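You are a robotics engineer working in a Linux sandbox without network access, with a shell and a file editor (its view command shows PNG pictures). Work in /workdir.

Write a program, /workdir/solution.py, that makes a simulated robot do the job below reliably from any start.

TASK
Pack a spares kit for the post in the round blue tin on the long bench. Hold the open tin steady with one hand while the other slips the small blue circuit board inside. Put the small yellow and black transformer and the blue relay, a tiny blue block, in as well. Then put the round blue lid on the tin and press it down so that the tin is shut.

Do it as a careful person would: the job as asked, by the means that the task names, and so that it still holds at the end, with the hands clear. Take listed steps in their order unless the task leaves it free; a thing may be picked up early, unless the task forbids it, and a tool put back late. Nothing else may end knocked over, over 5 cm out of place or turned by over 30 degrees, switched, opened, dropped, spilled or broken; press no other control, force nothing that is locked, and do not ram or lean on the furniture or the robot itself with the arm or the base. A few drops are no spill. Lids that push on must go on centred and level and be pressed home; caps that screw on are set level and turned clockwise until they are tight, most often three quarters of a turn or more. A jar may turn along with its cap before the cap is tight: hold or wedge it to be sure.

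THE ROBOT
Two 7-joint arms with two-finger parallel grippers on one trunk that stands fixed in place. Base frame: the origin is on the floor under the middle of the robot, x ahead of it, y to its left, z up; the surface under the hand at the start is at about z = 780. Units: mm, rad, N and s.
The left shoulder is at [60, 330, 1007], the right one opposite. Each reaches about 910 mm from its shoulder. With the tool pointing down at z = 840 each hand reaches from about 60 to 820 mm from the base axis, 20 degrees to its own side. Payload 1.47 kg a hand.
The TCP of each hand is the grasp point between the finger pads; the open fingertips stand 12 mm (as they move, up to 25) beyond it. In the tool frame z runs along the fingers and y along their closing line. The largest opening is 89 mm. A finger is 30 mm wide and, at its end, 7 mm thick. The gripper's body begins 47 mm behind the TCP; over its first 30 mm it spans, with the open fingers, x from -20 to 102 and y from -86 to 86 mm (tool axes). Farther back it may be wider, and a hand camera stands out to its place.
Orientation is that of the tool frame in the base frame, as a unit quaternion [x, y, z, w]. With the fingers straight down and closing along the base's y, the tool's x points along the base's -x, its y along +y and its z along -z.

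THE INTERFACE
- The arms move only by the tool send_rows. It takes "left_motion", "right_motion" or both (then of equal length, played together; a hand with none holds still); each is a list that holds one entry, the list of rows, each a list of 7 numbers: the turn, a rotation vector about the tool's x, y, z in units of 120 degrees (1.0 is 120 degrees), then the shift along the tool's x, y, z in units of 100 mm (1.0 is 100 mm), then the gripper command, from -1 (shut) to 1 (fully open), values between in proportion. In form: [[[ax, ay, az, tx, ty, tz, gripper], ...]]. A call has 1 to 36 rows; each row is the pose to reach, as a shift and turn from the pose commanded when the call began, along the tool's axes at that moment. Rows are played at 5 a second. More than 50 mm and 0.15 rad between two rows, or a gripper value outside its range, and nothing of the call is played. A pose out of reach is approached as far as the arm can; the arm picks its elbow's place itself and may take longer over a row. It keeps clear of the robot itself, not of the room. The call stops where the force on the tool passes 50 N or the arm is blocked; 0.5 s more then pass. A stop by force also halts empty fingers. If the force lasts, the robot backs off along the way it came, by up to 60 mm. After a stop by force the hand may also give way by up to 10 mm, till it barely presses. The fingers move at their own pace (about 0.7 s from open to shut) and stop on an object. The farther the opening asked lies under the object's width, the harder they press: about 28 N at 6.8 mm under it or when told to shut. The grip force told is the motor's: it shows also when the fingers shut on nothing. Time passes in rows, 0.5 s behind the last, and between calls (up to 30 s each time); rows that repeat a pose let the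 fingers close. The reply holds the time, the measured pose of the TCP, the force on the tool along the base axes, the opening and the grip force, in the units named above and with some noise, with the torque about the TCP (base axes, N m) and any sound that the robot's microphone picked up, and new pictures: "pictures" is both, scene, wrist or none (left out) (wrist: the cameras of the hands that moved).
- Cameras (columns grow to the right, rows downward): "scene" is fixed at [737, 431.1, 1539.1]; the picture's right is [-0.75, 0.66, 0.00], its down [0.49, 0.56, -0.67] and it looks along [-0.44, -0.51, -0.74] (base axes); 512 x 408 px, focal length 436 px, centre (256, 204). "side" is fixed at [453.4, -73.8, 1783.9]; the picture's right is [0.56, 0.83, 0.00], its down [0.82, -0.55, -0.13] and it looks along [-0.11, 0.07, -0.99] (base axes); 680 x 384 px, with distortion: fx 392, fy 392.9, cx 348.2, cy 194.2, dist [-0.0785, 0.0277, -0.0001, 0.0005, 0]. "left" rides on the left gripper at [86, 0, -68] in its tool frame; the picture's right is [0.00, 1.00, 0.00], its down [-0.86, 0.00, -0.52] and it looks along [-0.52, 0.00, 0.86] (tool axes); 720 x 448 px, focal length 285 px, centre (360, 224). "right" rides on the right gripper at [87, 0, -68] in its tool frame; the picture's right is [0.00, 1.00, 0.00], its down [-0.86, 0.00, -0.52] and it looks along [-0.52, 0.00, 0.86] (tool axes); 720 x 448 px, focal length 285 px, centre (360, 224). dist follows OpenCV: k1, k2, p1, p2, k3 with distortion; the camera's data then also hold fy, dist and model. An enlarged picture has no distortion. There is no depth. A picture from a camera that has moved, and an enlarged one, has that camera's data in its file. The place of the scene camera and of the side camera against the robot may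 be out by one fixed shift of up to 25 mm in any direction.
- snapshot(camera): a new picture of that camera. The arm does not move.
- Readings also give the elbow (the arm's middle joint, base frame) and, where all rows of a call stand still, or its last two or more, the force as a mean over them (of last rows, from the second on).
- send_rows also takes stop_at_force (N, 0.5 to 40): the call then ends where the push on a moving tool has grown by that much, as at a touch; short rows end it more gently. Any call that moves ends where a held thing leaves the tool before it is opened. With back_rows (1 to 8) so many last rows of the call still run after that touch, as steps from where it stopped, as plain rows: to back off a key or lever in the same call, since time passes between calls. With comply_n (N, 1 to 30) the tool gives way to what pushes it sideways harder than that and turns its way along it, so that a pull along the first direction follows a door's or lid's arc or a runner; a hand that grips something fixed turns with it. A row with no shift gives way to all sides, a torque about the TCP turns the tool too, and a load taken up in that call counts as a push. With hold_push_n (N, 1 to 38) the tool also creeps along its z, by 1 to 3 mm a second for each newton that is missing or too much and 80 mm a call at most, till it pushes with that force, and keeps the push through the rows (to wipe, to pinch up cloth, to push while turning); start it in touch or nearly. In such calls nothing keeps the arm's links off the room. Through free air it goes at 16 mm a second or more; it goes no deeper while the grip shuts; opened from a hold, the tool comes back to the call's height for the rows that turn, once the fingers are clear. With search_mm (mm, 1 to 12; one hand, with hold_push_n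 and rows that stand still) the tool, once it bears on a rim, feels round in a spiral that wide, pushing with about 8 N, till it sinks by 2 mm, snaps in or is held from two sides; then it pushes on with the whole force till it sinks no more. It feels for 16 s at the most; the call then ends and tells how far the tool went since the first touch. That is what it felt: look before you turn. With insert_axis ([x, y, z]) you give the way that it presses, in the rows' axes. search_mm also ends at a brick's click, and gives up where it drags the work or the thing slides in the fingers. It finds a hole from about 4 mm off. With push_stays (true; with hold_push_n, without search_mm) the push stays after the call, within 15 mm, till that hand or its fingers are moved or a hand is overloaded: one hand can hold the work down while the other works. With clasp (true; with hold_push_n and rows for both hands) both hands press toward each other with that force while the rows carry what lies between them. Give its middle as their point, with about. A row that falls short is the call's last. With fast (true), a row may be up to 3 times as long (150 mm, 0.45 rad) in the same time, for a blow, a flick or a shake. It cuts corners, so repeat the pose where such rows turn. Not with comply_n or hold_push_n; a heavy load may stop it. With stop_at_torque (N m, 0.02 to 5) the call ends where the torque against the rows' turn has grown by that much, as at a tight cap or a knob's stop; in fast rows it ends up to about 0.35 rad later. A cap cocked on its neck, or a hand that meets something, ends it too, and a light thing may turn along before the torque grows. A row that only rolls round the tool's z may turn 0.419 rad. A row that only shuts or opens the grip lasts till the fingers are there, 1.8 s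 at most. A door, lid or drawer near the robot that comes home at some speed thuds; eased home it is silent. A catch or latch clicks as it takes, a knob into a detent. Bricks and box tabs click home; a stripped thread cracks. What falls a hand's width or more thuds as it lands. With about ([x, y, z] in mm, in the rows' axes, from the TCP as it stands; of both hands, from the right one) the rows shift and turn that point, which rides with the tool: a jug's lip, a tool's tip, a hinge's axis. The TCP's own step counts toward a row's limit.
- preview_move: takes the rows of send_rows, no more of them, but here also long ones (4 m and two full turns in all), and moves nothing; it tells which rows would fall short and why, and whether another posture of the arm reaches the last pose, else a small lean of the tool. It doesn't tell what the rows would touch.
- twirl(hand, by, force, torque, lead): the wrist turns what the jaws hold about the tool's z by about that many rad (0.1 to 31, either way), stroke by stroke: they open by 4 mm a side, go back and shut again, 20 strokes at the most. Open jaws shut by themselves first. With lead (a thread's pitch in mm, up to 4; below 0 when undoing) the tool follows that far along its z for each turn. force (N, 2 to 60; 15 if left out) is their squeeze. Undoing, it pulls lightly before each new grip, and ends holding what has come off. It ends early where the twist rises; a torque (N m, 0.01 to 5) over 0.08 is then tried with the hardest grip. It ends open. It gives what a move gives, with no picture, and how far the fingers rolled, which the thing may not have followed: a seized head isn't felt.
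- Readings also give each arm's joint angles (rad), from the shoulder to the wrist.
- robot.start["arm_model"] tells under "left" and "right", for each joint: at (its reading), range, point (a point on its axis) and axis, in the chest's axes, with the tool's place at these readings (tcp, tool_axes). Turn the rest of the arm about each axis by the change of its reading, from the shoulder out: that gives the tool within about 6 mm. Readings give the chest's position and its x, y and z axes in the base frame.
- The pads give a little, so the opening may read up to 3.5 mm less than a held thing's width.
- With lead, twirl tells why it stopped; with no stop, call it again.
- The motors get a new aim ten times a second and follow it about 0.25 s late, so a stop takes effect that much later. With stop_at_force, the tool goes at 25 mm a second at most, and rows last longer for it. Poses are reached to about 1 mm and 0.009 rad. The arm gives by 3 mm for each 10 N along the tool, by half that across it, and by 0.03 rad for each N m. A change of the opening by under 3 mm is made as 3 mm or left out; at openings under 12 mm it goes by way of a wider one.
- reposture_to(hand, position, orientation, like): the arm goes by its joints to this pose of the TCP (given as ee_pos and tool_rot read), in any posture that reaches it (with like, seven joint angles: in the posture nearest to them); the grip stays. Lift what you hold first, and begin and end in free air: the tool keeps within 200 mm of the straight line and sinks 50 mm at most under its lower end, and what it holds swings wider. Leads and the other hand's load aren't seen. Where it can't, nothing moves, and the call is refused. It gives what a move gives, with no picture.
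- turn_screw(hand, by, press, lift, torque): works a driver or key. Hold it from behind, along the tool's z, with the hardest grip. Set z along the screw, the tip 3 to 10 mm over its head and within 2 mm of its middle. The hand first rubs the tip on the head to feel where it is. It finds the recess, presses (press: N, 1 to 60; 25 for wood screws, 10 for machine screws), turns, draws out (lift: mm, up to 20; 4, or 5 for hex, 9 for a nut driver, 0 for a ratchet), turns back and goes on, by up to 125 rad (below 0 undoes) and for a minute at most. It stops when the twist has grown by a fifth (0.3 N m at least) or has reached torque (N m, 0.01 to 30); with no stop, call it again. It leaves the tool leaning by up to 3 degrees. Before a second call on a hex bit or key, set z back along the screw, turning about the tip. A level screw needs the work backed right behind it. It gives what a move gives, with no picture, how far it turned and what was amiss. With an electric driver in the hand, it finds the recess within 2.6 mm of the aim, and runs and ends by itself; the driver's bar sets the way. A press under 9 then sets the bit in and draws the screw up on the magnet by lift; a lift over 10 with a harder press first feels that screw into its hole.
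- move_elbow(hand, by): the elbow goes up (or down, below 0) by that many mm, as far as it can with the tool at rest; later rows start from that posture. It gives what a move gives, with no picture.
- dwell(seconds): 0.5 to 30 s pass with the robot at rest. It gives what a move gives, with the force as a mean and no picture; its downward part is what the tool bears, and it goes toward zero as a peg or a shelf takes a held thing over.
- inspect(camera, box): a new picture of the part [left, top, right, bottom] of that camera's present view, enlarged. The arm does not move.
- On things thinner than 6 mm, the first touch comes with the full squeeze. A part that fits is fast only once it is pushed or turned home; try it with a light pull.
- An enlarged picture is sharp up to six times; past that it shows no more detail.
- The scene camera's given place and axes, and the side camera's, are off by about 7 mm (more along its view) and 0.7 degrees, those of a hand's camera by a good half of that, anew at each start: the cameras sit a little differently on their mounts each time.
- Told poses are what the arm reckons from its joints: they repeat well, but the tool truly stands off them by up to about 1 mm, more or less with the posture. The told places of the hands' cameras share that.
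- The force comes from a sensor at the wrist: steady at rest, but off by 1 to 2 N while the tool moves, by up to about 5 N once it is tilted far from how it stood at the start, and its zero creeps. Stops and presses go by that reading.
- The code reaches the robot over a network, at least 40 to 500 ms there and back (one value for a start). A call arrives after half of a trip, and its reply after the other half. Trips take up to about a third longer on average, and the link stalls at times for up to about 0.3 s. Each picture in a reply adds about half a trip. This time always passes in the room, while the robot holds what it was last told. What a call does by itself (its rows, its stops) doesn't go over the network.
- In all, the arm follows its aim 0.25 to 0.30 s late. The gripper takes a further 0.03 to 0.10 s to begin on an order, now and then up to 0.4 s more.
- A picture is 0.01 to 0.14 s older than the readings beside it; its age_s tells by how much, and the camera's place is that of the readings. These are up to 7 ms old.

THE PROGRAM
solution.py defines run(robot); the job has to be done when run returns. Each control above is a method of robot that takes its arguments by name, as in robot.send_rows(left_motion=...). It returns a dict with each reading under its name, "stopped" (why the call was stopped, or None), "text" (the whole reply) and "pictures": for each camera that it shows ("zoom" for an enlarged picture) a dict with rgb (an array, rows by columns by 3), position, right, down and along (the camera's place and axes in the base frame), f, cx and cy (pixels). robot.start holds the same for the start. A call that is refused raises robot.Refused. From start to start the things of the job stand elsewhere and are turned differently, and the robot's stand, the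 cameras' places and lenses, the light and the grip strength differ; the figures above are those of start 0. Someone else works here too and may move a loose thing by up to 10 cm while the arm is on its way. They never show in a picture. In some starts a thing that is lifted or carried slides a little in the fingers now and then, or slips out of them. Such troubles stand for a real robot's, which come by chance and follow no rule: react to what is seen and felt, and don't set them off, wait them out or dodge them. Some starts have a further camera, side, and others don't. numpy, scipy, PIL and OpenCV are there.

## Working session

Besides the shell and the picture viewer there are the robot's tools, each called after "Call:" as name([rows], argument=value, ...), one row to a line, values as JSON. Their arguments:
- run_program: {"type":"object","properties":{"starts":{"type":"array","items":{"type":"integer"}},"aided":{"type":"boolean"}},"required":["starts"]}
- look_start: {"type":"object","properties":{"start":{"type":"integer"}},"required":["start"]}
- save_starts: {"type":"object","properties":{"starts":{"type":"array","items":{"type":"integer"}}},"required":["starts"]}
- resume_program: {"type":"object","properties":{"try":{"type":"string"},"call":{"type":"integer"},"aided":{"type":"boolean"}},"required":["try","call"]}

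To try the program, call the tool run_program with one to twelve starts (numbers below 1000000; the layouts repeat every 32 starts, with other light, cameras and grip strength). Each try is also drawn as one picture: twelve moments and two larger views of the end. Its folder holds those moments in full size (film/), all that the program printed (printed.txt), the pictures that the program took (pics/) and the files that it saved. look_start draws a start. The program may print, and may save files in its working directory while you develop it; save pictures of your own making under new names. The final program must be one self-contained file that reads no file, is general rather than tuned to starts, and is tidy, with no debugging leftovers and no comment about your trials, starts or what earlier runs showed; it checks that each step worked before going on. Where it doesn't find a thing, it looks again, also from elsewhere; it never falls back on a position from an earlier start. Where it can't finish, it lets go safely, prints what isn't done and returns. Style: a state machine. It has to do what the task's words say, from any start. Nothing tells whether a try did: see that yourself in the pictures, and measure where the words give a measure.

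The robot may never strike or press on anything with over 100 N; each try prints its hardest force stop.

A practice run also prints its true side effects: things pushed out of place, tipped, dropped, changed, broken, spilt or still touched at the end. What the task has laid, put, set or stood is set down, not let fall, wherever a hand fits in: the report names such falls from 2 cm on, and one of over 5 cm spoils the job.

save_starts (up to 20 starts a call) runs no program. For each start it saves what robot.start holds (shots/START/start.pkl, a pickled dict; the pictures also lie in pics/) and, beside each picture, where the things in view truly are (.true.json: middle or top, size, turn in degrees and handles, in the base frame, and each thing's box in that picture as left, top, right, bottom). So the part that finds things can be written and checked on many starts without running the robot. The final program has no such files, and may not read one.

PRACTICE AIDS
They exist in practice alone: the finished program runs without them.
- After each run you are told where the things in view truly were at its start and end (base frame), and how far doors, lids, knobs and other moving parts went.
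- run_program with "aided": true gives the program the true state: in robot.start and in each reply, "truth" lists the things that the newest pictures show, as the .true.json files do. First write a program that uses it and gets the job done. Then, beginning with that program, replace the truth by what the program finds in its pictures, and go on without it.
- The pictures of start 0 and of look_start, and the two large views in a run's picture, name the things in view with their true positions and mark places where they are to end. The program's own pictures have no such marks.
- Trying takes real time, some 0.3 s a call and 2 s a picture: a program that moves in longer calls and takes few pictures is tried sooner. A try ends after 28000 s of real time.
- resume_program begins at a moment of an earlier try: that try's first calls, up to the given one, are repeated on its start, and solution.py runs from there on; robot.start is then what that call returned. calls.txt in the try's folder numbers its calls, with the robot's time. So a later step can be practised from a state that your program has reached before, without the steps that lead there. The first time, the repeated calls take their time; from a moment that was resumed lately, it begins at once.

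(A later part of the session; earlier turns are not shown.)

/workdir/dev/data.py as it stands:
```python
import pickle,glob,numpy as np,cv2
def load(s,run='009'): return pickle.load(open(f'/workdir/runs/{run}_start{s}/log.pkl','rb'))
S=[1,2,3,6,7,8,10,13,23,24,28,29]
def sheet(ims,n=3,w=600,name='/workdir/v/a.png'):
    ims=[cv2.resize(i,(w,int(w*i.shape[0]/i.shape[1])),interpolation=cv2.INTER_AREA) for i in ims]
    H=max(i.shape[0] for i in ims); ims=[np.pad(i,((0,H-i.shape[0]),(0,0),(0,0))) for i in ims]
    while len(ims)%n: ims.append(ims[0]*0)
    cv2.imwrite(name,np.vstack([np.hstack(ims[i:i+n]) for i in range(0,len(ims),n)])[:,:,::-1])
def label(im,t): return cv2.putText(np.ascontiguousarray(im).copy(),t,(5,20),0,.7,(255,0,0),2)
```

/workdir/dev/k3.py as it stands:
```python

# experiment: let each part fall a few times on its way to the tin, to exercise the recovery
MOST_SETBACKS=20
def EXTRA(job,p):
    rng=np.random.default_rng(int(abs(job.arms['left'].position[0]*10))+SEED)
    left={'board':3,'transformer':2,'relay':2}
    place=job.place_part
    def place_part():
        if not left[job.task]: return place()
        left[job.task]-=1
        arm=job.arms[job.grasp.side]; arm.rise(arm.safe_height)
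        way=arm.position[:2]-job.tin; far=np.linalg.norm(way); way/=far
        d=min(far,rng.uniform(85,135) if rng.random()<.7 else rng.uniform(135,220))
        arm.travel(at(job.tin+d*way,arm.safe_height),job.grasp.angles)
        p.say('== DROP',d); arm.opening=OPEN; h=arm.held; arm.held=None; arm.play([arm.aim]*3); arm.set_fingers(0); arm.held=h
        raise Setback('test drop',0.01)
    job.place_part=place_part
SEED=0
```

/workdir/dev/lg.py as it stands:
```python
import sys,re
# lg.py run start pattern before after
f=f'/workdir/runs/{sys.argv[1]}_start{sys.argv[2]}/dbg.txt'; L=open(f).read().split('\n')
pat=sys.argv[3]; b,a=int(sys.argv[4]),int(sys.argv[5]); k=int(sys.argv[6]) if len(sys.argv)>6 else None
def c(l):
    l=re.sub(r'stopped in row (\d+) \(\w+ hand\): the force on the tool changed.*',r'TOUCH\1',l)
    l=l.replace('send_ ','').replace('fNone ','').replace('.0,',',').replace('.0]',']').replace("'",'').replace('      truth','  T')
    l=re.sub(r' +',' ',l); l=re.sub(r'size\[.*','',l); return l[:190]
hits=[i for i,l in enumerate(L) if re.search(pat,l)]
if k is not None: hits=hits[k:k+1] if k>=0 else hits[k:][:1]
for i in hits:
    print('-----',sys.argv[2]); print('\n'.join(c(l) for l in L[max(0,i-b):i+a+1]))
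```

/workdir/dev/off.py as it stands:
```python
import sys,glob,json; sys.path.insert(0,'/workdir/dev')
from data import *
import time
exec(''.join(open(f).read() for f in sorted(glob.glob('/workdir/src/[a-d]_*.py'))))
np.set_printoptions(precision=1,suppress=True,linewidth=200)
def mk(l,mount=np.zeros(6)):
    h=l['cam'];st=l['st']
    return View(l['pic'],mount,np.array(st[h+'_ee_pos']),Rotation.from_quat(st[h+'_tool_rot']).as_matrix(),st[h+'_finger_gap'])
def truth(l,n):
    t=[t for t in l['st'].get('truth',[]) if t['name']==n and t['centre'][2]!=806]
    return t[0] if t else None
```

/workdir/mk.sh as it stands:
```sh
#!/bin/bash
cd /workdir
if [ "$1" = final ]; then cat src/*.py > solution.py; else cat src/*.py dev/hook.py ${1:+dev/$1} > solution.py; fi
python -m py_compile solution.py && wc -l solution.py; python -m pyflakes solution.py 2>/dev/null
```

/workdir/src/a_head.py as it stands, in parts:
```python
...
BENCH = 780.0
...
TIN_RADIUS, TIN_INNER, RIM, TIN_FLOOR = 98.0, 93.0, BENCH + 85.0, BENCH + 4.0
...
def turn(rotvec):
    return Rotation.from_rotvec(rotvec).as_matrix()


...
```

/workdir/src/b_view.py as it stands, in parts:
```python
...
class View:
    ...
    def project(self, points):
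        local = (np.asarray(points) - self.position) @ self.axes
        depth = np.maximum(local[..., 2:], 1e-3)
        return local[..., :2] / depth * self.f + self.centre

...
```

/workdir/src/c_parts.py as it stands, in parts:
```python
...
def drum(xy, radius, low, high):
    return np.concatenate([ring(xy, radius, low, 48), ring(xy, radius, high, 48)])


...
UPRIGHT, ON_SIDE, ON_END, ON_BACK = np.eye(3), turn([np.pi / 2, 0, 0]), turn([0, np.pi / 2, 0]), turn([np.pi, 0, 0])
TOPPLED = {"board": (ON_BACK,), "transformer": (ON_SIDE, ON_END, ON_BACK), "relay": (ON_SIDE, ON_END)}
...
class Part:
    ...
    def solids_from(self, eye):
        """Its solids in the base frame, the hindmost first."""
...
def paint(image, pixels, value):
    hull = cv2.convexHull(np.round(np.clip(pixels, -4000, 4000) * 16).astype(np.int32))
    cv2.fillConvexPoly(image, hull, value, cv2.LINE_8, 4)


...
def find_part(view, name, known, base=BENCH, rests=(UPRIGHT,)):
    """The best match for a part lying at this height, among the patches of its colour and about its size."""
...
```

```bash
cd /workdir && cat > dev/t16.py <<'E'
from off import *
ims=[]
for s,ns in ((0,(79,94,99)),(20,(177,191,196)),(25,(192,208)),):
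  for l in load(s,'022'):
    if l['n'] not in ns: continue
    t=truth(l,'timing board'); v=mk(l,l['mount']); px=v.project(np.array(t['centre']))
    R=60; x,y=px.astype(int); K=3
    im=cv2.resize(np.pad(l['pic']['rgb'],((R,R),(R,R),(0,0)))[y:y+2*R,x:x+2*R],(2*R*K,2*R*K),interpolation=cv2.INTER_CUBIC)
    for z,c in ((787.5,(255,0,0)),(792,(255,255,0))):
        P=np.array([[a,b,0] for a,b in((50,30),(50,-30),(-50,-30),(-50,30))])@turn([0,0,np.radians(t['yaw'])]).T+[*t['centre'][:2],z]
        q=(v.project(P)-[x-R,y-R]+.5)*K-.5
        cv2.polylines(im,[np.round(q*16).astype(np.int32)],True,c,1,cv2.LINE_AA,4)
    g=v.green[y-3:y+3,x-3:x+3]; print(s,l['n'],t,np.percentile(g,[10,50,90]).round(2).tolist())
    ims.append(label(im,f"{s} {l['n']}"))
sheet(ims,4,360)
E
python dev/t16.py | cut -c1-260
```

```text
0 79 {'name': 'timing board', 'centre': [474.0, -26.0, 784.0], 'size': [100.0, 60.0, 12.0], 'yaw': 142.0, 'tilt': 177, 'foot_top_z': [775.0, 793.0]} [0.38, 0.42, 0.44]
0 94 {'name': 'timing board', 'centre': [474.0, -26.0, 784.0], 'size': [100.0, 60.0, 12.0], 'yaw': 142.0, 'tilt': 177, 'foot_top_z': [775.0, 793.0]} [0.26, 0.32, 0.34]
0 99 {'name': 'timing board', 'centre': [474.0, -26.0, 784.0], 'size': [100.0, 60.0, 12.0], 'yaw': 142.0, 'tilt': 177, 'foot_top_z': [775.0, 793.0]} [0.17, 0.18, 0.19]
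20 177 {'name': 'timing board', 'centre': [549.0, -16.0, 784.0], 'size': [100.0, 60.0, 12.0], 'yaw': 69.0, 'tilt': 177, 'foot_top_z': [775.0, 793.0]} [0.4, 0.44, 0.46]
20 191 {'name': 'timing board', 'centre': [549.0, -16.0, 784.0], 'size': [100.0, 60.0, 12.0], 'yaw': 69.0, 'tilt': 177, 'foot_top_z': [775.0, 793.0]} [0.33, 0.36, 0.37]
25 192 {'name': 'timing board', 'centre': [534.0, 35.0, 784.0], 'size': [100.0, 60.0, 12.0], 'yaw': 151.0, 'tilt': 177, 'foot_top_z': [775.0, 793.0]} [0.33, 0.37, 0.39]
25 208 {'name': 'timing board', 'centre': [534.0, 35.0, 784.0], 'size': [100.0, 60.0, 12.0], 'yaw': 151.0, 'tilt': 177, 'foot_top_z': [775.0, 793.0]} [0.33, 0.35, 0.36]
```

View /workdir/v/a.png

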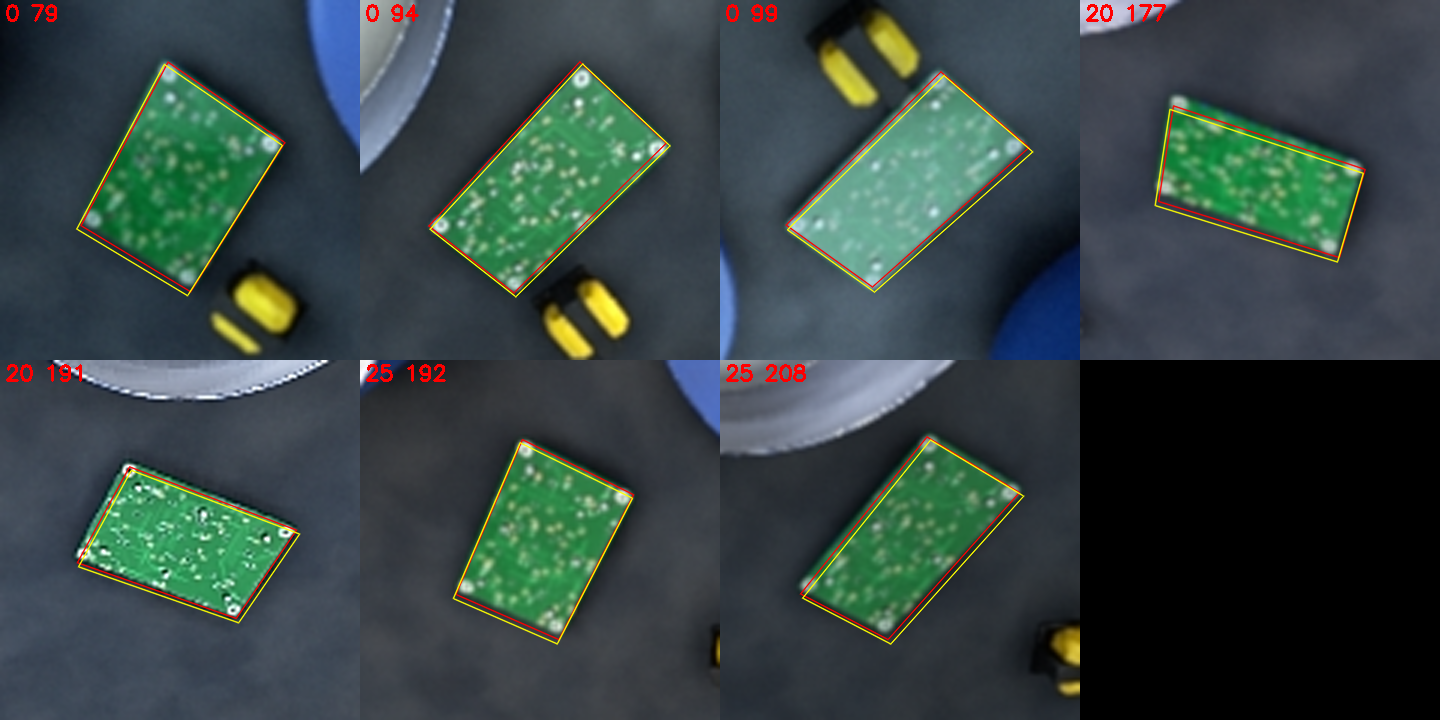

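```bash
cd /workdir && sed -i -E "s/return view.green, [0-9.]+/return view.green, 0.12/" src/c_parts.py && ./mk.sh k3.py
```

```text
1554 solution.py
```

Call:
run_program(starts=[0,2,20,21,22,25], aided=true)

```text
start 0: the program ran to its end; ended at 1417 s after 657 calls; force stops 0; side effects: none; picture: runs/023_start0/film.png
truly, at the start (base frame, mm): timing board middle [650.0, 22.0, 786.0], turned 148.0 degrees; biscuit tin middle [357.0, -101.0, 822.0], turned 85.0 degrees; transformer middle [542.0, 3.0, 795.0], turned -137.0 degrees; relay middle [531.0, -249.0, 790.0], turned -113.0 degrees; yellow pot middle [400.0, -340.0, 830.0], turned 180.0 degrees; lid middle [400.0, 150.0, 797.0], turned 180.0 degrees
truly, at the end (base frame, mm): timing board middle [479.0, 44.0, 784.0], turned -138.0 degrees; biscuit tin middle [343.0, -102.0, 822.0], turned 94.0 degrees; transformer middle [576.0, -17.0, 795.0], turned -143.0 degrees; relay middle [531.0, -249.0, 790.0], turned -113.0 degrees; yellow pot middle [400.0, -340.0, 830.0], turned 180.0 degrees; lid middle [400.0, 150.0, 797.0], turned 180.0 degrees; power board middle [540.0, -630.0, 813.0], turned -87.0 degrees
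place_part (board): test drop
pick_part (board): a finger met something on the way down
pick_part (board): it keeps showing somewhere else
pick_part (board): it keeps showing somewhere else
pick_part (board): it keeps showing somewhere else
pick_part (board): it keeps showing somewhere else
pick_part (board): it keeps showing somewhere else
pick_part (board): it keeps showing somewhere else
pick_part (board): it keeps showing somewhere else
pick_part (board): it keeps showing somewhere else
pick_part (board): it keeps showing somewhere else
pick_part (board): it keeps showing somewhere else
pick_part (board): it keeps showing somewhere else
pick_part (board): it keeps showing somewhere else
pick_part (board): it keeps showing somewhere else
pick_part (board): it keeps showing somewhere else
pick_part (board): it keeps showing somewhere else
pick_part (board): it keeps showing somewhere else
pick_part (board): it keeps showing somewhere else
pick_part (board): it keeps showing somewhere else
pick_part (board): it keeps showing somewhere else
Not done: the board is not in the tin; the transformer is not in the tin; the relay is not in the tin; the tin is not shut.

start 2: the program ran to its end; ended at 1979 s after 1019 calls; force stops 0; side effects: spare transformer was dropped, not set down; transformer was let fall 13 cm into its place; picture: runs/023_start2/film.png
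truly, at the start (base frame, mm): timing board middle [623.0, -138.0, 786.0], turned 19.0 degrees; biscuit tin middle [413.0, -146.0, 822.0], turned 5.0 degrees; transformer middle [644.0, 76.0, 795.0], turned -68.0 degrees; relay middle [588.0, -28.0, 790.0], turned -41.0 degrees; yellow pot middle [400.0, -340.0, 830.0], turned 180.0 degrees; lid middle [400.0, 150.0, 797.0], turned 180.0 degrees
truly, at the end (base frame, mm): timing board middle [580.0, -125.0, 786.0], turned 34.0 degrees; biscuit tin middle [422.0, -141.0, 822.0], turned 11.0 degrees; transformer middle [519.0, -49.0, 795.0], turned -55.0 degrees; relay middle [588.0, -28.0, 790.0], turned -41.0 degrees; yellow pot middle [400.0, -340.0, 830.0], turned 180.0 degrees; lid middle [400.0, 150.0, 797.0], turned 180.0 degrees; power board middle [540.0, -630.0, 813.0], turned -87.0 degrees
place_part (board): test drop
place_part (board): test drop
place_part (transformer): test drop
pick_part (transformer): it keeps showing somewhere else
pick_part (transformer): it keeps showing somewhere else
pick_part (transformer): it keeps showing somewhere else
pick_part (transformer): it keeps showing somewhere else
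pick_part (transformer): it keeps showing somewhere else
pick_part (transformer): it keeps showing somewhere else
pick_part (transformer): it keeps showing somewhere else
pick_part (transformer): it keeps showing somewhere else
pick_part (transformer): it keeps showing somewhere else
pick_part (transformer): it keeps showing somewhere else
pick_part (transformer): it keeps showing somewhere else
pick_part (transformer): it keeps showing somewhere else
pick_part (transformer): it keeps showing somewhere else
pick_part (transformer): it keeps showing somewhere else
pick_part (transformer): it keeps showing somewhere else
pick_part (transformer): it keeps showing somewhere else
pick_part (transformer): it keeps showing somewhere else
pick_part (transformer): it keeps showing somewhere else
pick_part (transformer): it keeps showing somewhere else
pick_part (transformer): it keeps showing somewhere else
Not done: the transformer is not in the tin; the relay is not in the tin; the tin is not shut.

start 20: the program ran to its end; ended at 913 s after 455 calls; force stops 0; side effects: none; picture: runs/023_start20/film.png
truly, at the start (base frame, mm): timing board middle [602.0, -42.0, 786.0], turned 122.0 degrees; biscuit tin middle [361.0, -48.0, 822.0], turned -66.0 degrees; transformer middle [649.0, 163.0, 795.0], turned 75.0 degrees; relay middle [644.0, -155.0, 790.0], turned 59.0 degrees; yellow pot middle [400.0, -240.0, 830.0], turned 180.0 degrees; lid middle [400.0, 250.0, 797.0], turned 180.0 degrees
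truly, at the end (base frame, mm): timing board middle [356.0, -30.0, 788.0], turned -104.0 degrees; biscuit tin middle [347.0, -58.0, 822.0], turned -57.0 degrees; transformer middle [334.0, -103.0, 805.0], turned -89.0 degrees; relay middle [296.0, -53.0, 800.0], turned -89.0 degrees; yellow pot middle [400.0, -240.0, 830.0], turned 180.0 degrees; power board middle [540.0, -530.0, 813.0], turned -87.0 degrees; timing board middle [430.0, -710.0, 806.0], turned -85.0 degrees
pick_part (board): the fingers did not close on it
place_part (board): it slipped out of the fingers
place_part (board): test drop
shift_part (board): it slipped out of the fingers
place_part (board): test drop
place_part (transformer): test drop
place_part (transformer): test drop
place_part (relay): test drop
place_part (relay): test drop
The kit is packed and the tin is shut.

start 21: the program ran to its end; ended at 946 s after 445 calls; force stops 0; side effects: spare relay was dropped, not set down; relay was let fall 12 cm into its place; picture: runs/023_start21/film.png
truly, at the start (base frame, mm): timing board middle [604.0, -45.0, 786.0], turned 137.0 degrees; biscuit tin middle [386.0, -5.0, 822.0], turned -153.0 degrees; transformer middle [543.0, 165.0, 795.0], turned -105.0 degrees; relay middle [615.0, -172.0, 790.0], turned 77.0 degrees; lid middle [400.0, 250.0, 797.0], turned 180.0 degrees; yellow pot middle [400.0, -240.0, 830.0], turned 180.0 degrees
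truly, at the end (base frame, mm): timing board middle [378.0, -25.0, 788.0], turned 97.0 degrees; biscuit tin middle [377.0, 10.0, 822.0], turned -154.0 degrees; transformer middle [368.0, 51.0, 799.0], turned 14.0 degrees; relay middle [422.0, 6.0, 794.0], turned 127.0 degrees; yellow pot middle [400.0, -240.0, 830.0], turned 180.0 degrees; lid middle [377.0, 10.0, 869.0], turned -180.0 degrees; power board middle [540.0, -530.0, 813.0], turned -87.0 degrees; timing board middle [430.0, -710.0, 806.0], turned -85.0 degrees
place_part (board): test drop
place_part (board): test drop
pick_part (board): a finger met something on the way down
pick_part (board): a finger met something on the way down
place_part (board): test drop
place_part (transformer): test drop
place_part (transformer): test drop
place_part (relay): test drop
place_part (relay): test drop
The kit is packed and the tin is shut.

start 22: the program ran to its end; ended at 1504 s after 603 calls; force stops 0; side effects: spare relay was dropped, not set down; relay was let fall 11 cm into its place; picture: runs/023_start22/film.png
truly, at the start (base frame, mm): timing board middle [592.0, 32.0, 786.0], turned -66.0 degrees; biscuit tin middle [302.0, -96.0, 822.0], turned 69.0 degrees; transformer middle [589.0, 142.0, 795.0], turned -41.0 degrees; relay middle [480.0, -71.0, 790.0], turned 123.0 degrees; lid middle [350.0, 200.0, 797.0], turned 180.0 degrees; yellow pot middle [350.0, -290.0, 830.0], turned 180.0 degrees
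truly, at the end (base frame, mm): timing board middle [361.0, -100.0, 790.0], turned 62.0 degrees; biscuit tin middle [348.0, -125.0, 822.0], turned 72.0 degrees; transformer middle [319.0, -168.0, 799.0], turned -34.0 degrees; relay middle [472.0, -120.0, 796.0], turned 94.0 degrees; lid middle [350.0, 200.0, 797.0], turned 180.0 degrees; yellow pot middle [350.0, -290.0, 830.0], turned 180.0 degrees; power board middle [490.0, -580.0, 813.0], turned -87.0 degrees; timing board middle [380.0, -760.0, 806.0], turned -85.0 degrees
place_part (board): test drop
hold_tin (board): a finger met something above the rim
place_part (board): test drop
place_part (board): test drop
place_part (transformer): it slipped out of the fingers
place_part (transformer): test drop
place_part (relay): test drop
pick_part (relay): it is not where it was seen
pick_part (relay): it is not where it was seen
pick_part (relay): it is not where it was seen
pick_part (relay): it is not where it was seen
pick_part (relay): it is not where it was seen
pick_part (relay): it is not where it was seen
pick_part (relay): it is not where it was seen
pick_part (relay): it is not where it was seen
pick_part (relay): it is not where it was seen
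pick_part (relay): it is not where it was seen
pick_part (relay): it is not where it was seen
pick_part (relay): it is not where it was seen
pick_part (relay): it is not where it was seen
pick_part (relay): it is not where it was seen
pick_part (relay): it is not where it was seen
pick_part (relay): it is not where it was seen
pick_part (relay): it is not where it was seen
pick_part (relay): it is not where it was seen
Not done: the relay is not in the tin; the tin is not shut.

start 25: the program ran to its end; ended at 1172 s after 458 calls; force stops 0; side effects: new tcon on the floor; picture: runs/023_start25/film.png
truly, at the start (base frame, mm): timing board middle [600.0, -24.0, 786.0], turned 57.0 degrees; biscuit tin middle [356.0, -68.0, 822.0], turned 56.0 degrees; transformer middle [603.0, 143.0, 795.0], turned 96.0 degrees; relay middle [564.0, -201.0, 790.0], turned 128.0 degrees; yellow pot middle [400.0, -290.0, 830.0], turned 180.0 degrees; lid middle [400.0, 200.0, 797.0], turned 180.0 degrees
truly, at the end (base frame, mm): timing board middle [411.0, -26.0, 4.0], turned 26.0 degrees; biscuit tin middle [351.0, -78.0, 822.0], turned 57.0 degrees; transformer middle [603.0, 143.0, 795.0], turned 96.0 degrees; relay middle [564.0, -201.0, 790.0], turned 128.0 degrees; lid middle [402.0, 204.0, 797.0], turned 180.0 degrees; yellow pot middle [400.0, -290.0, 830.0], turned 180.0 degrees; power board middle [540.0, -580.0, 813.0], turned -87.0 degrees; timing board middle [430.0, -760.0, 806.0], turned -85.0 degrees
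place_part (board): test drop
pick_part (board): a finger met something on the way down
pick_part (board): a finger met something on the way down
pick_part (board): a finger met something on the way down
pick_part (board): a finger met something on the way down
pick_part (board): a finger met something on the way down
seek_part (board): could not find the board
seek_part (board): could not find the board
seek_part (board): could not find the board
Not done: the board is not in the tin; the transformer is not in the tin; the relay is not in the tin; the tin is not shut.
```

```bash
cd /workdir && python dev/lg.py 023 0 "keeps showing" 48 0 0; python dev/lg.py 023 0 "met something" 22 0 0
```

```text
----- 0
143 262.8 r n11 f4.0 p[ 337. -194.8 867.3] a[-8.5 0.1 -0.2] F[-0.5 0. -0.3] g30.5 
144 264.4 r n3 p[ 336.9 -194.9 867. ] a[-8.9 0.1 -0.2] F[-0.2 -0.5 0. ] g4.1 
145 265.5 dwell l n0 p[ 269.7 329.5 1099.8] a[-0.2 0.2 -0.3] F[-0.2 0. 0.5] g88.8 
146 265.5 snaps r n0 p[ 336.9 -194.9 867. ] a[-8.9 0.1 -0.2] F[-0.4 -0.7 0. ] g4.1 
 T [(timing , [479, 44, 784], -138, 177), (biscuit, [345, -101, 822], 93, 0), (transfo, [576, -17, 795], -143, 0), (relay, [531, -249, 790], -113, 0), (lid, [400, 150, 797], 180, 0)]
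 find_held_tin [346.6 -99.9]
== pick_part board
147 270.1 l n19 p[478.8 39.4 920.4] a[-140. 0.2 -0.1] F[ 0.2 -0.3 0.4] g88.8 
148 270.1 snaps l n0 p[478.8 39.4 920.4] a[-140. 0.2 -0.1] F[ 0.2 -0.3 0.4] g88.8 
 T [(timing , [479, 44, 784], -138, 177), (biscuit, [346, -101, 822], 92, 0), (transfo, [576, -17, 795], -143, 0), (relay, [531, -249, 790], -113, 0), (lid, [400, 150, 797], 180, 0)]
 find_lid [401. 150.4]
 find_part board [479.7 42.3] yaw42 m0.74 s0.98 
 find_part transformer [574.6 -18.5] yaw36 m0.85 s1.00 
 plan_grasp left [453.5 19.1 800.8] [41.5 0. 0. ] op69.0 w60.0 sc-23.7 room-9.7 awkTrue
149 275.4 l n20 p[458.4 23.8 920.2] a[ 5.4 0.1 -0. ] F[0.3 0. 0.6] g88.8 
150 277.0 l n5 p[453. 19. 920.2] a[41.5 -0. -0.1] F[0.3 0.1 0.5] g88.8 
151 277.0 snaps l n0 p[453. 19. 920.2] a[41.5 -0. -0.1] F[0.3 0.1 0.5] g88.8 
 T [(timing , [479, 44, 784], -138, 177), (biscuit, [346, -101, 822], 92, 0), (transfo, [576, -17, 795], -143, 0), (relay, [531, -249, 790], -113, 0), (lid, [400, 150, 797], 180, 0)]
 find_lid [400.7 149.3]
 find_part board [480.4 42.7] yaw42 m0.67 s0.98 
 find_part transformer [575.6 -19.1] yaw36 m0.86 s1.00 
 find_part relay [ 529.7 -249.3] yaw66 m0.93 s1.00 
 plan_grasp left [480.4 42.7 800.8] [221.5 0. 0. ] op69.0 w60.0 sc-24.6 room-15.8 awkFalse
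152 282.4 l n20 p[475.2 37.8 920.1] a[-102.6 0.2 0. ] F[ 0.1 -0.2 0.1] g88.8 
153 284.1 l n5 p[479.9 43.2 920.5] a[-138.5 0. 0.1] F[ 0.1 -0.1 0.1] g88.8 
154 284.1 snaps l n0 p[479.9 43.2 920.5] a[-138.5 0. 0.1] F[ 0.1 -0.1 0.1] g88.8 
 T [(timing , [479, 44, 784], -138, 177), (biscuit, [346, -101, 822], 92, 0), (transfo, [576, -17, 795], -143, 0), (relay, [531, -249, 790], -113, 0), (lid, [400, 150, 797], 180, 0)]
 find_lid [401.8 150.1]
 find_part board [480. 42.5] yaw42 m0.74 s0.98 
 find_part transformer [575.1 -19. ] yaw34 m0.85 s1.00 
 plan_grasp left [453.8 19.3 800.8] [41.5 0. 0. ] op69.0 w60.0 sc-24.7 room-10.4 awkTrue
155 289.4 l n20 p[459.5 24.7 920. ] a[ 5.8 -0. 0. ] F[-0.2 0.2 0.3] g88.8 
156 291.0 l n5 p[453.3 19.1 919.9] a[41.5 -0. 0. ] F[0.1 0.1 0.3] g88.8 
157 291.0 snaps l n0 p[453.3 19.1 919.9] a[41.5 -0. 0. ] F[0.1 0.1 0.3] g88.8 
 T [(timing , [479, 44, 784], -138, 177), (biscuit, [346, -101, 822], 92, 0), (transfo, [576, -17, 795], -143, 0), (relay, [531, -249, 790], -113, 0), (lid, [400, 150, 797], 180, 0)]
 find_lid [400.2 149.2]
 find_part board [480.5 42.9] yaw42 m0.65 s0.98 
 find_part transformer [575.8 -19. ] yaw38 m0.86 s1.00 
 find_part relay [ 529.5 -250. ] yaw66 m0.93 s1.00 
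 plan_grasp left [480.5 42.9 800.8] [221.5 0. 0. ] op69.0 w60.0 sc-24.3 room-15.6 awkFalse
158 296.3 l n20 p[475. 38.3 920. ] a[-102.9 0.2 0. ] F[-0.1 0.1 0.1] g88.8 
159 298.0 l n5 p[480.3 43. 919.9] a[-138.5 0.1 0.1] F[ 0. -0.1 0.4] g88.8 
160 298.0 snaps l n0 p[480.3 43. 919.9] a[-138.5 0.1 0.1] F[ 0. -0.1 0.4] g88.8 
 T [(timing , [479, 44, 784], -138, 177), (biscuit, [346, -101, 822], 92, 0), (transfo, [576, -17, 795], -143, 0), (relay, [531, -249, 790], -113, 0), (lid, [400, 150, 797], 180, 0)]
 find_lid [401.5 150.1]
 find_part board [479.7 42.4] yaw42 m0.74 s0.98 
 find_part transformer [575.1 -18.3] yaw36 m0.85 s1.00 
 plan_grasp left [453.5 19.2 800.8] [41.5 0. 0. ] op69.0 w60.0 sc-24.5 room-10.2 awkTrue
!! SETBACK it keeps showing somewhere else
----- 0
115 208.5 snaps r n0 p[ 340.6 -195. 868.5] a[-8.7 0.1 -0.3] F[ 0.1 -0.6 0. ] g5.1 
 T [(timing , [479, 44, 784], -138, 177), (biscuit, [351, -101, 822], 89, 0), (transfo, [576, -17, 795], -143, 0), (relay, [531, -249, 790], -113, 0), (lid, [400, 150, 797], 180, 0)]
 find_held_tin [ 352.6 -100.3]
== pick_part board
116 212.1 l n10 p[481.7 47.4 920.6] a[39.9 -0.2 -0.2] F[0. 0. 0.2] g88.8 
117 212.1 snaps l n0 p[481.7 47.4 920.6] a[39.9 -0.2 -0.2] F[0. 0. 0.2] g88.8 
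 T [(timing , [479, 44, 784], -138, 177), (biscuit, [351, -101, 822], 89, 0), (transfo, [576, -17, 795], -143, 0), (relay, [531, -249, 790], -113, 0), (lid, [400, 150, 797], 180, 0)]
 find_lid [401. 149.8]
 find_part board [480.6 42.7] yaw42 m0.64 s0.98 
 find_part transformer [575.3 -19. ] yaw38 m0.86 s1.00 
 find_part relay [ 529.3 -249.4] yaw66 m0.92 s1.00 
 plan_grasp left [480.6 42.7 800.8] [41.5 0. 0. ] op69.0 w60.0 sc-23.9 room-15.5 awkFalse
118 214.4 l n1 p[480.7 43.2 920.4] a[41.5 -0. -0.1] F[-0.2 0.3 0.5] g68.9 
119 219.1 l n20 f4.0 p[480.5 43. 821.3] a[41.5 -0. -0.1] F[ 0.1 -0.1 0.3] g68.9 
120 220.4 l n3 f4.0 p[480.7 42.7 813.7] a[41.5 0.1 -0. ] F[-0.3 0.6 1.1] g69.1 TOUCH3
121 221.3 l n1 p[480.5 42.9 815.1] a[41.5 -0. -0.1] F[-0.2 0.3 0.2] g68.9 
122 221.3 snaps l n0 p[480.5 42.9 815.1] a[41.5 -0. -0.1] F[-0.2 0.3 0.2] g68.9 
 T [(timing , [479, 44, 784], -138, 177), (biscuit, [351, -101, 822], 89, 0), (transfo, [576, -17, 795], -143, 0), (relay, [531, -249, 790], -113, 0), (lid, [400, 150, 797], 180, 0)]
 find_part board [480.6 44.6] yaw42 m0.57 s0.96 
 find_part transformer [574.6 -20.3] yaw39 m0.75 s0.96 
 find_part relay [ 532. -208.9] yaw83 m0.30 s0.85 
123 223.0 l n3 p[480.5 42.9 815.1] a[41.5 -0. -0.1] F[-0.3 0.3 0.2] g68.9 
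!! SETBACK a finger met something on the way down
```

```bash
cd /workdir && python dev/lg.py 023 2 "keeps showing" 30 0 0; python dev/lg.py 023 22 "not where it was seen" 50 0 1
```

```text
----- 2
155 317.8 snaps r n0 p[524.4 -43.4 920.2] a[37. -0. 0.] F[0. 0. 0.] g88.8 
 T [(timing , [580, -125, 786], 34, 0), (biscuit, [422, -141, 822], 11, 0), (transfo, [519, -49, 795], -55, 0), (relay, [588, -28, 790], -41, 0), (lid, [400, 150, 797], 180, 0)]
 find_tin [ 420. -139.8] s0.39
 find_lid [399.1 152.8]
 find_part transformer [518.3 -46.7] yaw122 m0.77 s1.00 
 find_part relay [584.9 -25. ] yaw138 m0.93 s1.00 
 plan_grasp right [524.2 -42.9 815.7] [392.5 0. 0. ] op62.0 w42.0 sc12.0 room21.0 awkFalse
156 320.2 r n1 p[523.9 -42.3 920.3] a[32.5 -0. 0. ] F[-0.1 -0.2 -0.1] g62.1 
157 325.0 r n20 f4.0 p[523.8 -43.2 819.9] a[32.5 -0. 0. ] F[-0.2 -0.3 0.1] g62.1 
158 325.9 r n1 f4.0 p[524.1 -42.9 815.7] a[32.5 -0. 0. ] F[-0.2 0.1 0.1] g62.1 
159 325.9 snaps r n0 p[524.1 -42.9 815.7] a[32.5 -0. 0. ] F[-0.2 0.1 0.1] g62.1 
 T [(timing , [580, -125, 786], 34, 0), (biscuit, [422, -141, 822], 11, 0), (transfo, [519, -49, 795], -55, 0), (relay, [588, -28, 790], -41, 0), (lid, [400, 150, 797], 180, 0)]
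 find_part transformer [532.7 -38.2] yaw132 m0.60 s1.00 
 find_part relay [585.4 -25.2] yaw138 m0.94 s1.00 
160 328.7 r n6 p[524.6 -43.5 919.6] a[32.5 -0. 0. ] F[-0.3 -0.2 -0.4] g62.1 
161 330.0 r n1 p[524.8 -43.3 919.9] a[32.5 -0. 0. ] F[-0.2 -0.2 -0.1] g88.8 
162 330.0 snaps r n0 p[524.8 -43.3 919.9] a[32.5 -0. 0. ] F[-0.2 -0.2 -0.1] g88.8 
 T [(timing , [580, -125, 786], 34, 0), (biscuit, [422, -141, 822], 11, 0), (transfo, [519, -49, 795], -55, 0), (relay, [588, -28, 790], -41, 0), (lid, [400, 150, 797], 180, 0)]
 find_tin [ 420.4 -139.1] s0.43
 find_lid [399.3 152.9]
 find_part transformer [518.8 -47.4] yaw126 m0.77 s1.00 
 find_part relay [585.3 -25.1] yaw138 m0.93 s1.00 
 plan_grasp right [524.5 -43.3 815.7] [395.5 0. 0. ] op62.0 w42.0 sc12.0 room21.3 awkFalse
163 332.5 r n1 p[524.7 -43.2 919.9] a[35.3 -0. 0. ] F[-0.1 -0.1 0. ] g62.1 
164 337.3 r n20 f4.0 p[524. -42.9 820.3] a[35.3 -0. 0. ] F[-0.1 -0.1 0. ] g62.1 
165 338.2 r n1 f4.0 p[524.4 -43.7 816.1] a[35.6 -0. 0. ] F[-0.1 -0.6 0.1] g62.1 
166 338.2 snaps r n0 p[524.4 -43.7 816.1] a[35.6 -0. 0. ] F[-0.1 -0.6 0.1] g62.1 
 T [(timing , [580, -125, 786], 34, 0), (biscuit, [422, -141, 822], 11, 0), (transfo, [519, -49, 795], -55, 0), (relay, [588, -28, 790], -41, 0), (lid, [400, 150, 797], 180, 0)]
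 find_part transformer [533.4 -38.9] yaw134 m0.60 s1.00 
 find_part relay [585.7 -25.3] yaw138 m0.95 s1.00 
!! SETBACK it keeps showing somewhere else
----- 22
 T [(timing , [361, -100, 790], 62, 0), (biscuit, [348, -125, 822], 72, 0), (transfo, [319, -168, 799], -34, 0), (relay, [472, -120, 796], 94, 90), (lid, [350, 200, 797], 180, 0)]
 find_tin [ 348.5 -124.2] s1.00
 find_part board [362. -98.7] yaw63 m0.79 s1.00 
 find_part transformer [ 320.8 -167.1] yaw146 m0.77 s1.00 
== choose relay
== plan_part relay
 plan_grasp left [ 481.5 -119.3 812.2] [199.5 12. 0. ] op48.0 w28.0 sc2.9 room10.0 awkTrue
 plan_grasp right [ 476.7 -121. 812.8] [379.5 0. 0. ] op48.0 w28.0 sc0.6 room3.1 awkFalse
== pick_part relay
336 770.4 r n2 p[ 351.3 -124.2 1000. ] a[35.2 0.2 -0.1] F[-0.3 -0.5 0. ] g88.5 
337 774.1 r n10 p[ 260.9 -479. 1099.4] a[ 0.2 -0.1 -0.1] F[-0.2 -0.3 0.1] g88.5 
338 779.1 l n20 p[446.1 -44.9 949.8] a[-133.9 9.7 -0. ] F[-0.2 0.3 0.5] g88.9 
339 781.0 l n4 p[ 480.5 -119.7 919.6] a[-160.3 12.2 -0.3] F[-0.1 -0.3 0.2] g88.5 
340 781.0 snaps l n0 p[ 480.5 -119.7 919.6] a[-160.3 12.2 -0.3] F[-0.1 -0.3 0.2] g88.5 
 T [(timing , [361, -100, 790], 62, 0), (biscuit, [348, -125, 822], 72, 0), (transfo, [319, -168, 799], -34, 0), (relay, [472, -120, 796], 94, 90), (lid, [350, 200, 797], 180, 0)]
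 find_tin [ 348.5 -125.5] s0.49
 find_part relay [ 474.1 -119.9] yaw97 m0.56 s0.71 
!! SETBACK it is not where it was seen
== recover relay
341 783.8 l n5 p[ 481.4 -119.3 999.4] a[-160.6 12.1 -0.2] F[-0.1 0.3 -0.2] g88.5 
342 789.6 l n20 p[ 305.9 254.9 1082.5] a[-26.7 2.2 0.1] F[-0.3 0.1 0.3] g88.5 
343 791.4 l n4 p[ 269.9 330. 1098.8] a[ 0.2 -0.2 -0.5] F[-0.3 0.2 0.1] g88.5 
344 797.1 l n20 p[ 389.8 186.8 1115.7] a[-144.3 -0.1 -0.2] F[-0.3 0.4 0.2] g88.5 
345 799.1 l n5 p[ 419.9 149.9 1119.8] a[-179.9 0.2 0.1] F[-0.2 0.2 -0.3] g88.9 
346 799.1 snaps l n0 p[ 419.9 149.9 1119.8] a[-179.9 0.2 0.1] F[-0.2 0.2 -0.3] g88.9 
 T [(timing , [361, -100, 790], 62, 0), (biscuit, [348, -125, 822], 72, 0), (transfo, [319, -168, 799], -34, 0), (relay, [472, -120, 796], 94, 90), (lid, [350, 200, 797], 180, 0)]
 find_tin [ 350.7 -123.8] s0.56
 find_lid [353. 200.9]
 find_part relay [ 476.9 -120.6] yaw111 m0.78 s1.00 
347 805.0 l n20 p[ 299.1 294.3 1103.5] a[-35.9 0.3 -0. ] F[-0.4 0.4 -0.1] g88.5 
348 807.0 l n5 p[ 269.9 330.3 1099.5] a[-0.1 0.2 -0.1] F[0. 0.2 0.1] g88.5 
349 810.8 r n10 p[ 351.4 -125. 970.6] a[35.3 0.3 0.1] F[-0.5 -0.3 -0.2] g88.5 
350 810.8 snaps r n0 p[ 351.4 -125. 970.6] a[35.3 0.3 0.1] F[-0.5 -0.3 -0.2] g88.5 
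 T [(timing , [361, -100, 790], 62, 0), (biscuit, [348, -125, 822], 72, 0), (transfo, [319, -168, 799], -34, 0), (relay, [472, -120, 796], 94, 90), (lid, [350, 200, 797], 180, 0)]
 find_tin [ 348.1 -124.3] s1.00
 find_part board [361.5 -98.8] yaw63 m0.80 s1.00 
 find_part transformer [ 319.6 -166.7] yaw144 m0.76 s1.00 
== choose relay
== plan_part relay
 plan_grasp left [ 481.7 -118.8 812.2] [200.5 12. 0. ] op48.0 w28.0 sc3.0 room10.2 awkTrue
 plan_grasp right [ 476.9 -120.6 812.8] [380.5 0. 0. ] op48.0 w28.0 sc0.5 room3.0 awkFalse
== pick_part relay
351 814.1 r n2 p[ 351.1 -124.3 999.4] a[35.4 0.3 0.1] F[-0.4 0. -0.1] g88.5 
352 817.1 r n10 p[ 259.3 -480.6 1100.4] a[ 0. -0.2 0. ] F[-0.3 0. 0. ] g88.5 
353 822.2 l n20 p[445.6 -43.7 948.9] a[-132.9 10.1 -0.1] F[-0.5 0.4 0. ] g88.5 
354 824.0 l n4 p[ 482.1 -117.9 919.6] a[-159.5 12. -0.2] F[-0.7 -0.1 0.5] g88.5 
355 824.0 snaps l n0 p[ 482.1 -117.9 919.6] a[-159.5 12. -0.2] F[-0.7 -0.1 0.5] g88.5 
 T [(timing , [361, -100, 790], 62, 0), (biscuit, [348, -125, 822], 72, 0), (transfo, [319, -168, 799], -34, 0), (relay, [472, -120, 796], 94, 90), (lid, [350, 200, 797], 180, 0)]
 find_tin [ 348.5 -125.7] s0.49
 find_part relay [ 474.8 -120. ] yaw95 m0.58 s0.77 
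!! SETBACK it is not where it was seen
```

```bash
cd /workdir && grep -nE "==|SETBACK|TOUCH|stopped|plan_grasp|find_part board|truth" runs/023_start25/dbg.txt | sed -E "s/\('biscuit.*//; s/stopped in row.*/TOUCH/; s/size\[.*//" | tr -s ' ' | cut -c1-140 | awk '/DROP/{f=1} f' | uniq -f1 | head -120
```

```text
129:== DROP 100.67302909061667
132:== recover board
143: truth [('timing ', [451.0, -11.0, 830.0], 22.0, 80), 
156:== choose board
157:== seek_part board
164: truth [('timing ', [451.0, -11.0, 830.0], 22.0, 80), 
224: find_part board [ 577.4 -242.9] yaw264 m0.26 s1.00 
231: truth [('timing ', [451.0, -11.0, 830.0], 22.0, 80), 
257: find_part board [410.1 10. ] yaw332 m0.27 s0.44 
263: truth [('timing ', [451.0, -11.0, 830.0], 22.0, 80), 
266:== sweep_wall board
270: truth [('timing ', [451.0, -11.0, 830.0], 22.0, 80), 
282:== seek_part board
287: truth [('timing ', [331.0, 56.0, 786.0], 21.0, 0), 
291: find_part board [331.6 56.8] yaw20 m0.57 s0.94 
294:== plan_part board
296: plan_grasp left [365.9 69.2 805.1] [200. 24. 0.] op69.0 w60.0 sc-28.6 room-10.4 awkTrue
298: plan_grasp right [365.9 69.2 805.1] [200. 24. 0.] op69.0 w60.0 sc-28.9 room-10.4 awkTrue
299:== pick_part board
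302: truth [('timing ', [331.0, 56.0, 786.0], 21.0, 0), 
304: find_part board [329.4 56.3] yaw22 m0.67 s0.98 
306: plan_grasp left [363.3 69.6 805.1] [201.5 24. 0. ] op69.0 w60.0 sc-27.8 room-9.8 awkTrue
308:135 321.8 send_ l n20 f4.0 p[362.7 69.1 873.2] a[-158.6 24.4 -0.3] F[ 0.7 -0.1 -0.3] g68.8 TOUCH
311: truth [('timing ', [331.0, 56.0, 786.0], 21.0, 0), 
312: find_part board [331. 57.] yaw22 m0.71 s0.98 
314:!! SETBACK a finger met something on the way down
315:== recover board
323: truth [('timing ', [331.0, 56.0, 786.0], 21.0, 0), 
327: find_part board [331.4 56.6] yaw19 m0.57 s0.96 
334: truth [('timing ', [331.0, 56.0, 786.0], 21.0, 0), 
336:== choose board
337:== plan_part board
339: plan_grasp left [372.6 70.4 805.1] [198.5 24. 0. ] op69.0 w60.0 sc-31.4 room-11.8 awkTrue
341: plan_grasp right [366. 68.1 805.1] [198.5 24. 0. ] op69.0 w60.0 sc-29.9 room-11.1 awkTrue
342:== pick_part board
348: truth [('timing ', [331.0, 56.0, 786.0], 21.0, 0), 
350: find_part board [330.1 56.5] yaw20 m0.69 s0.99 
352: plan_grasp left [364.4 69. 805.1] [200. 24. 0.] op69.0 w60.0 sc-31.7 room-9.8 awkTrue
354:156 372.2 send_ l n20 f4.0 p[363.4 68.7 872.7] a[-160. 23.9 -0. ] F[ 0.8 -0.1 0. ] g68.8 TOUCH
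357: truth [('timing ', [331.0, 56.0, 786.0], 21.0, 0), 
358: find_part board [330.9 56.5] yaw20 m0.72 s0.99 
360:!! SETBACK a finger met something on the way down
361:== recover board
369: truth [('timing ', [331.0, 56.0, 786.0], 21.0, 0), 
373: find_part board [330.9 56.5] yaw19 m0.57 s0.94 
380: truth [('timing ', [331.0, 56.0, 786.0], 21.0, 0), 
382:== choose board
383:== plan_part board
385: plan_grasp left [372.1 70.3 805.1] [198.5 24. 0. ] op69.0 w60.0 sc-31.0 room-11.5 awkTrue
387: plan_grasp right [365.5 68.1 805.1] [198.5 24. 0. ] op69.0 w60.0 sc-29.2 room-10.6 awkTrue
388:== pick_part board
394: truth [('timing ', [331.0, 56.0, 786.0], 21.0, 0), 
396: find_part board [330.5 57.3] yaw22 m0.68 s0.99 
398: plan_grasp left [367.1 71.7 803.5] [201.5 12. 0. ] op69.0 w60.0 sc-31.9 room-13.5 awkTrue
400:177 424.5 send_ l n20 f4.0 p[366.6 72. 827.8] a[-158.6 12. 0.2] F[0.3 0.2 0.2] g68.8 TOUCH
403: truth [('timing ', [331.0, 56.0, 786.0], 21.0, 0), 
404: find_part board [330.3 55.8] yaw22 m0.72 s0.98 
406:!! SETBACK a finger met something on the way down
407:== recover board
415: truth [('timing ', [331.0, 56.0, 786.0], 21.0, 0), 
419: find_part board [331.1 56.4] yaw19 m0.58 s0.97 
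426: truth [('timing ', [331.0, 56.0, 786.0], 21.0, 0), 
428:== choose board
429:== plan_part board
431: plan_grasp left [372.3 70.2 805.1] [198.5 24. 0. ] op69.0 w60.0 sc-31.4 room-11.8 awkTrue
433: plan_grasp right [365.7 67.9 805.1] [198.5 24. 0. ] op69.0 w60.0 sc-27.9 room-9.8 awkTrue
434:== pick_part board
440: truth [('timing ', [331.0, 56.0, 786.0], 21.0, 0), 
442: find_part board [330.5 57.4] yaw22 m0.68 s1.00 
444: plan_grasp left [357.9 68.2 805.1] [201.5 24. 0. ] op69.0 w60.0 sc-31.5 room-10.1 awkTrue
446:198 475.1 send_ l n20 f4.0 p[357.6 68.5 873.5] a[-158.6 24.1 0.1] F[ 0.6 0.5 -0.4] g68.8 TOUCH
449: truth [('timing ', [331.0, 56.0, 786.0], 21.0, 0), 
450: find_part board [330.1 56.2] yaw20 m0.73 s1.00 
452:!! SETBACK a finger met something on the way down
453:== recover board
461: truth [('timing ', [331.0, 56.0, 786.0], 21.0, 0), 
465: find_part board [331.2 56.4] yaw19 m0.57 s0.96 
472: truth [('timing ', [331.0, 56.0, 786.0], 21.0, 0), 
474:== choose board
475:== plan_part board
477: plan_grasp left [372.5 70.2 805.1] [198.5 24. 0. ] op69.0 w60.0 sc-31.1 room-11.6 awkTrue
479: plan_grasp right [365.8 68. 805.1] [198.5 24. 0. ] op69.0 w60.0 sc-28.0 room-9.8 awkTrue
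480:== pick_part board
486: truth [('timing ', [331.0, 56.0, 786.0], 21.0, 0), 
488: find_part board [329.8 56.4] yaw22 m0.68 s1.00 
490: plan_grasp left [363.8 69.8 805.1] [201.5 24. 0. ] op69.0 w60.0 sc-32.7 room-7.8 awkTrue
493:220 529.4 send_ l n2 f4.0 p[364.1 69.9 817.3] a[-158.4 24. 0. ] F[ 0.5 0.2 -0.4] g68.8 TOUCH
496: truth [('timing ', [331.0, 56.0, 786.0], 21.0, 0), 
497: find_part board [330.2 56.4] yaw22 m0.76 s0.99 
499:!! SETBACK a finger met something on the way down
500:== recover board
508: truth [('timing ', [331.0, 56.0, 786.0], 21.0, 0), 
512: find_part board [330.9 56.2] yaw20 m0.58 s0.97 
519: truth [('timing ', [331.0, 56.0, 786.0], 21.0, 0), 
521:== choose board
522:== plan_part board
524: plan_grasp left [371.7 71.1 805.1] [200. 24. 0.] op69.0 w60.0 sc-29.4 room-10.5 awkTrue
526: plan_grasp right [365.2 68.7 805.1] [200. 24. 0.] op69.0 w60.0 sc-24.8 room-7.7 awkTrue
527:== pick_part board
532: truth [('timing ', [331.0, 56.0, 786.0], 21.0, 0), 
534: find_part board [330.3 55.9] yaw22 m0.70 s1.00 
535: plan_grasp right [364.2 69.2 805.1] [201.5 24. 0. ] op69.0 w60.0 sc-24.1 room-7.2 awkTrue
540:243 584.3 send_ r n13 f3.0 p[364.1 69.6 803.4] a[-158.4 24.1 -0. ] F[-0.1 -1.7 0.3] g68.5 TOUCH
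543: truth [('timing ', [331.0, 56.0, 786.0], 21.0, 0), 
544: find_part board [330.4 55.7] yaw22 m0.72 s0.99 
546:== shift_part board
553:252 602.5 send_ r n13 f3.0 p[252.2 111.2 805.6] a[-158.4 24. 0. ] F[-0.2 -2. 0.3] g59.9 TOUCH
557: truth [('timing ', [411.0, -26.0, 4.0], 26.0, 177), 
558:== choose board
559:== seek_part board
566: truth [('timing ', [411.0, -26.0, 4.0], 26.0, 177), 
660:== sweep_wall board
663: truth [('timing ', [411.0, -26.0, 4.0], 26.0, 177), 
674:== seek_part board
681: truth [('timing ', [411.0, -26.0, 4.0], 26.0, 177), 
737: find_part board [ 579.4 -241.4] yaw268 m0.26 s1.00 
744: truth [('timing ', [411.0, -26.0, 4.0], 26.0, 177), 
777:!! SETBACK could not find the board
778:== recover board
783: truth [('timing ', [411.0, -26.0, 4.0], 26.0, 177), 
```

```bash
cd /workdir && cat > dev/t17.py <<'E'
from off import *
TN={'board':'timing board','transformer':'transformer','relay':'relay'}
run,s,name=sys.argv[1:4]; ns=list(map(int,sys.argv[4:])); ims=[]
for l in load(int(s),run):
    if l['n'] not in ns: continue
    t=truth(l,TN[name]); v=mk(l,l['mount']); im=l['pic']['rgb'].copy(); known=v.clear.copy()
    u=truth(l,'biscuit tin')
    if u: paint(known,v.project(drum(u['centre'][:2],101,BENCH,RIM+2)),0.)
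    for r,c in zip((UPRIGHT,)+TOPPLED[name],((255,0,0),(0,255,0),(255,0,255),(0,255,255))):
        p=find_part(v,name,known,BENCH,(r,))
        if p:
            print(l['n'],round(p.match,2),p.xy,round(np.degrees(p.yaw)),round(p.seen,2),t and (t['centre'],t['yaw'],t['tilt']))
            for corners,col in p.solids_from(v.position):
                if col: cv2.polylines(im,[cv2.convexHull(np.round(v.project(corners)).astype(np.int32))],True,c,1)
    im[known<.5]//=2
    ims.append(label(im,str(l['n'])))
sheet(ims,2,720)
E
python dev/t17.py 023 2 transformer 155 159
```

```text
155 0.76 [518.3 -46.7] 122 1.0 ([519.0, -49.0, 795.0], -55.0, 0)
155 0.64 [530.2 -37.6] 308 1.0 ([519.0, -49.0, 795.0], -55.0, 0)
155 0.53 [521.8 -42.5] 121 1.0 ([519.0, -49.0, 795.0], -55.0, 0)
155 0.53 [509.2 -55.1] 126 1.0 ([519.0, -49.0, 795.0], -55.0, 0)
159 0.59 [517.3 -47.3] 126 0.89 ([519.0, -49.0, 795.0], -55.0, 0)
159 0.6 [531.3 -36.8] 135 1.0 ([519.0, -49.0, 795.0], -55.0, 0)
159 0.51 [528.5 -43.8] 126 1.0 ([519.0, -49.0, 795.0], -55.0, 0)
159 0.55 [515.9 -50.1] 125 1.0 ([519.0, -49.0, 795.0], -55.0, 0)
```

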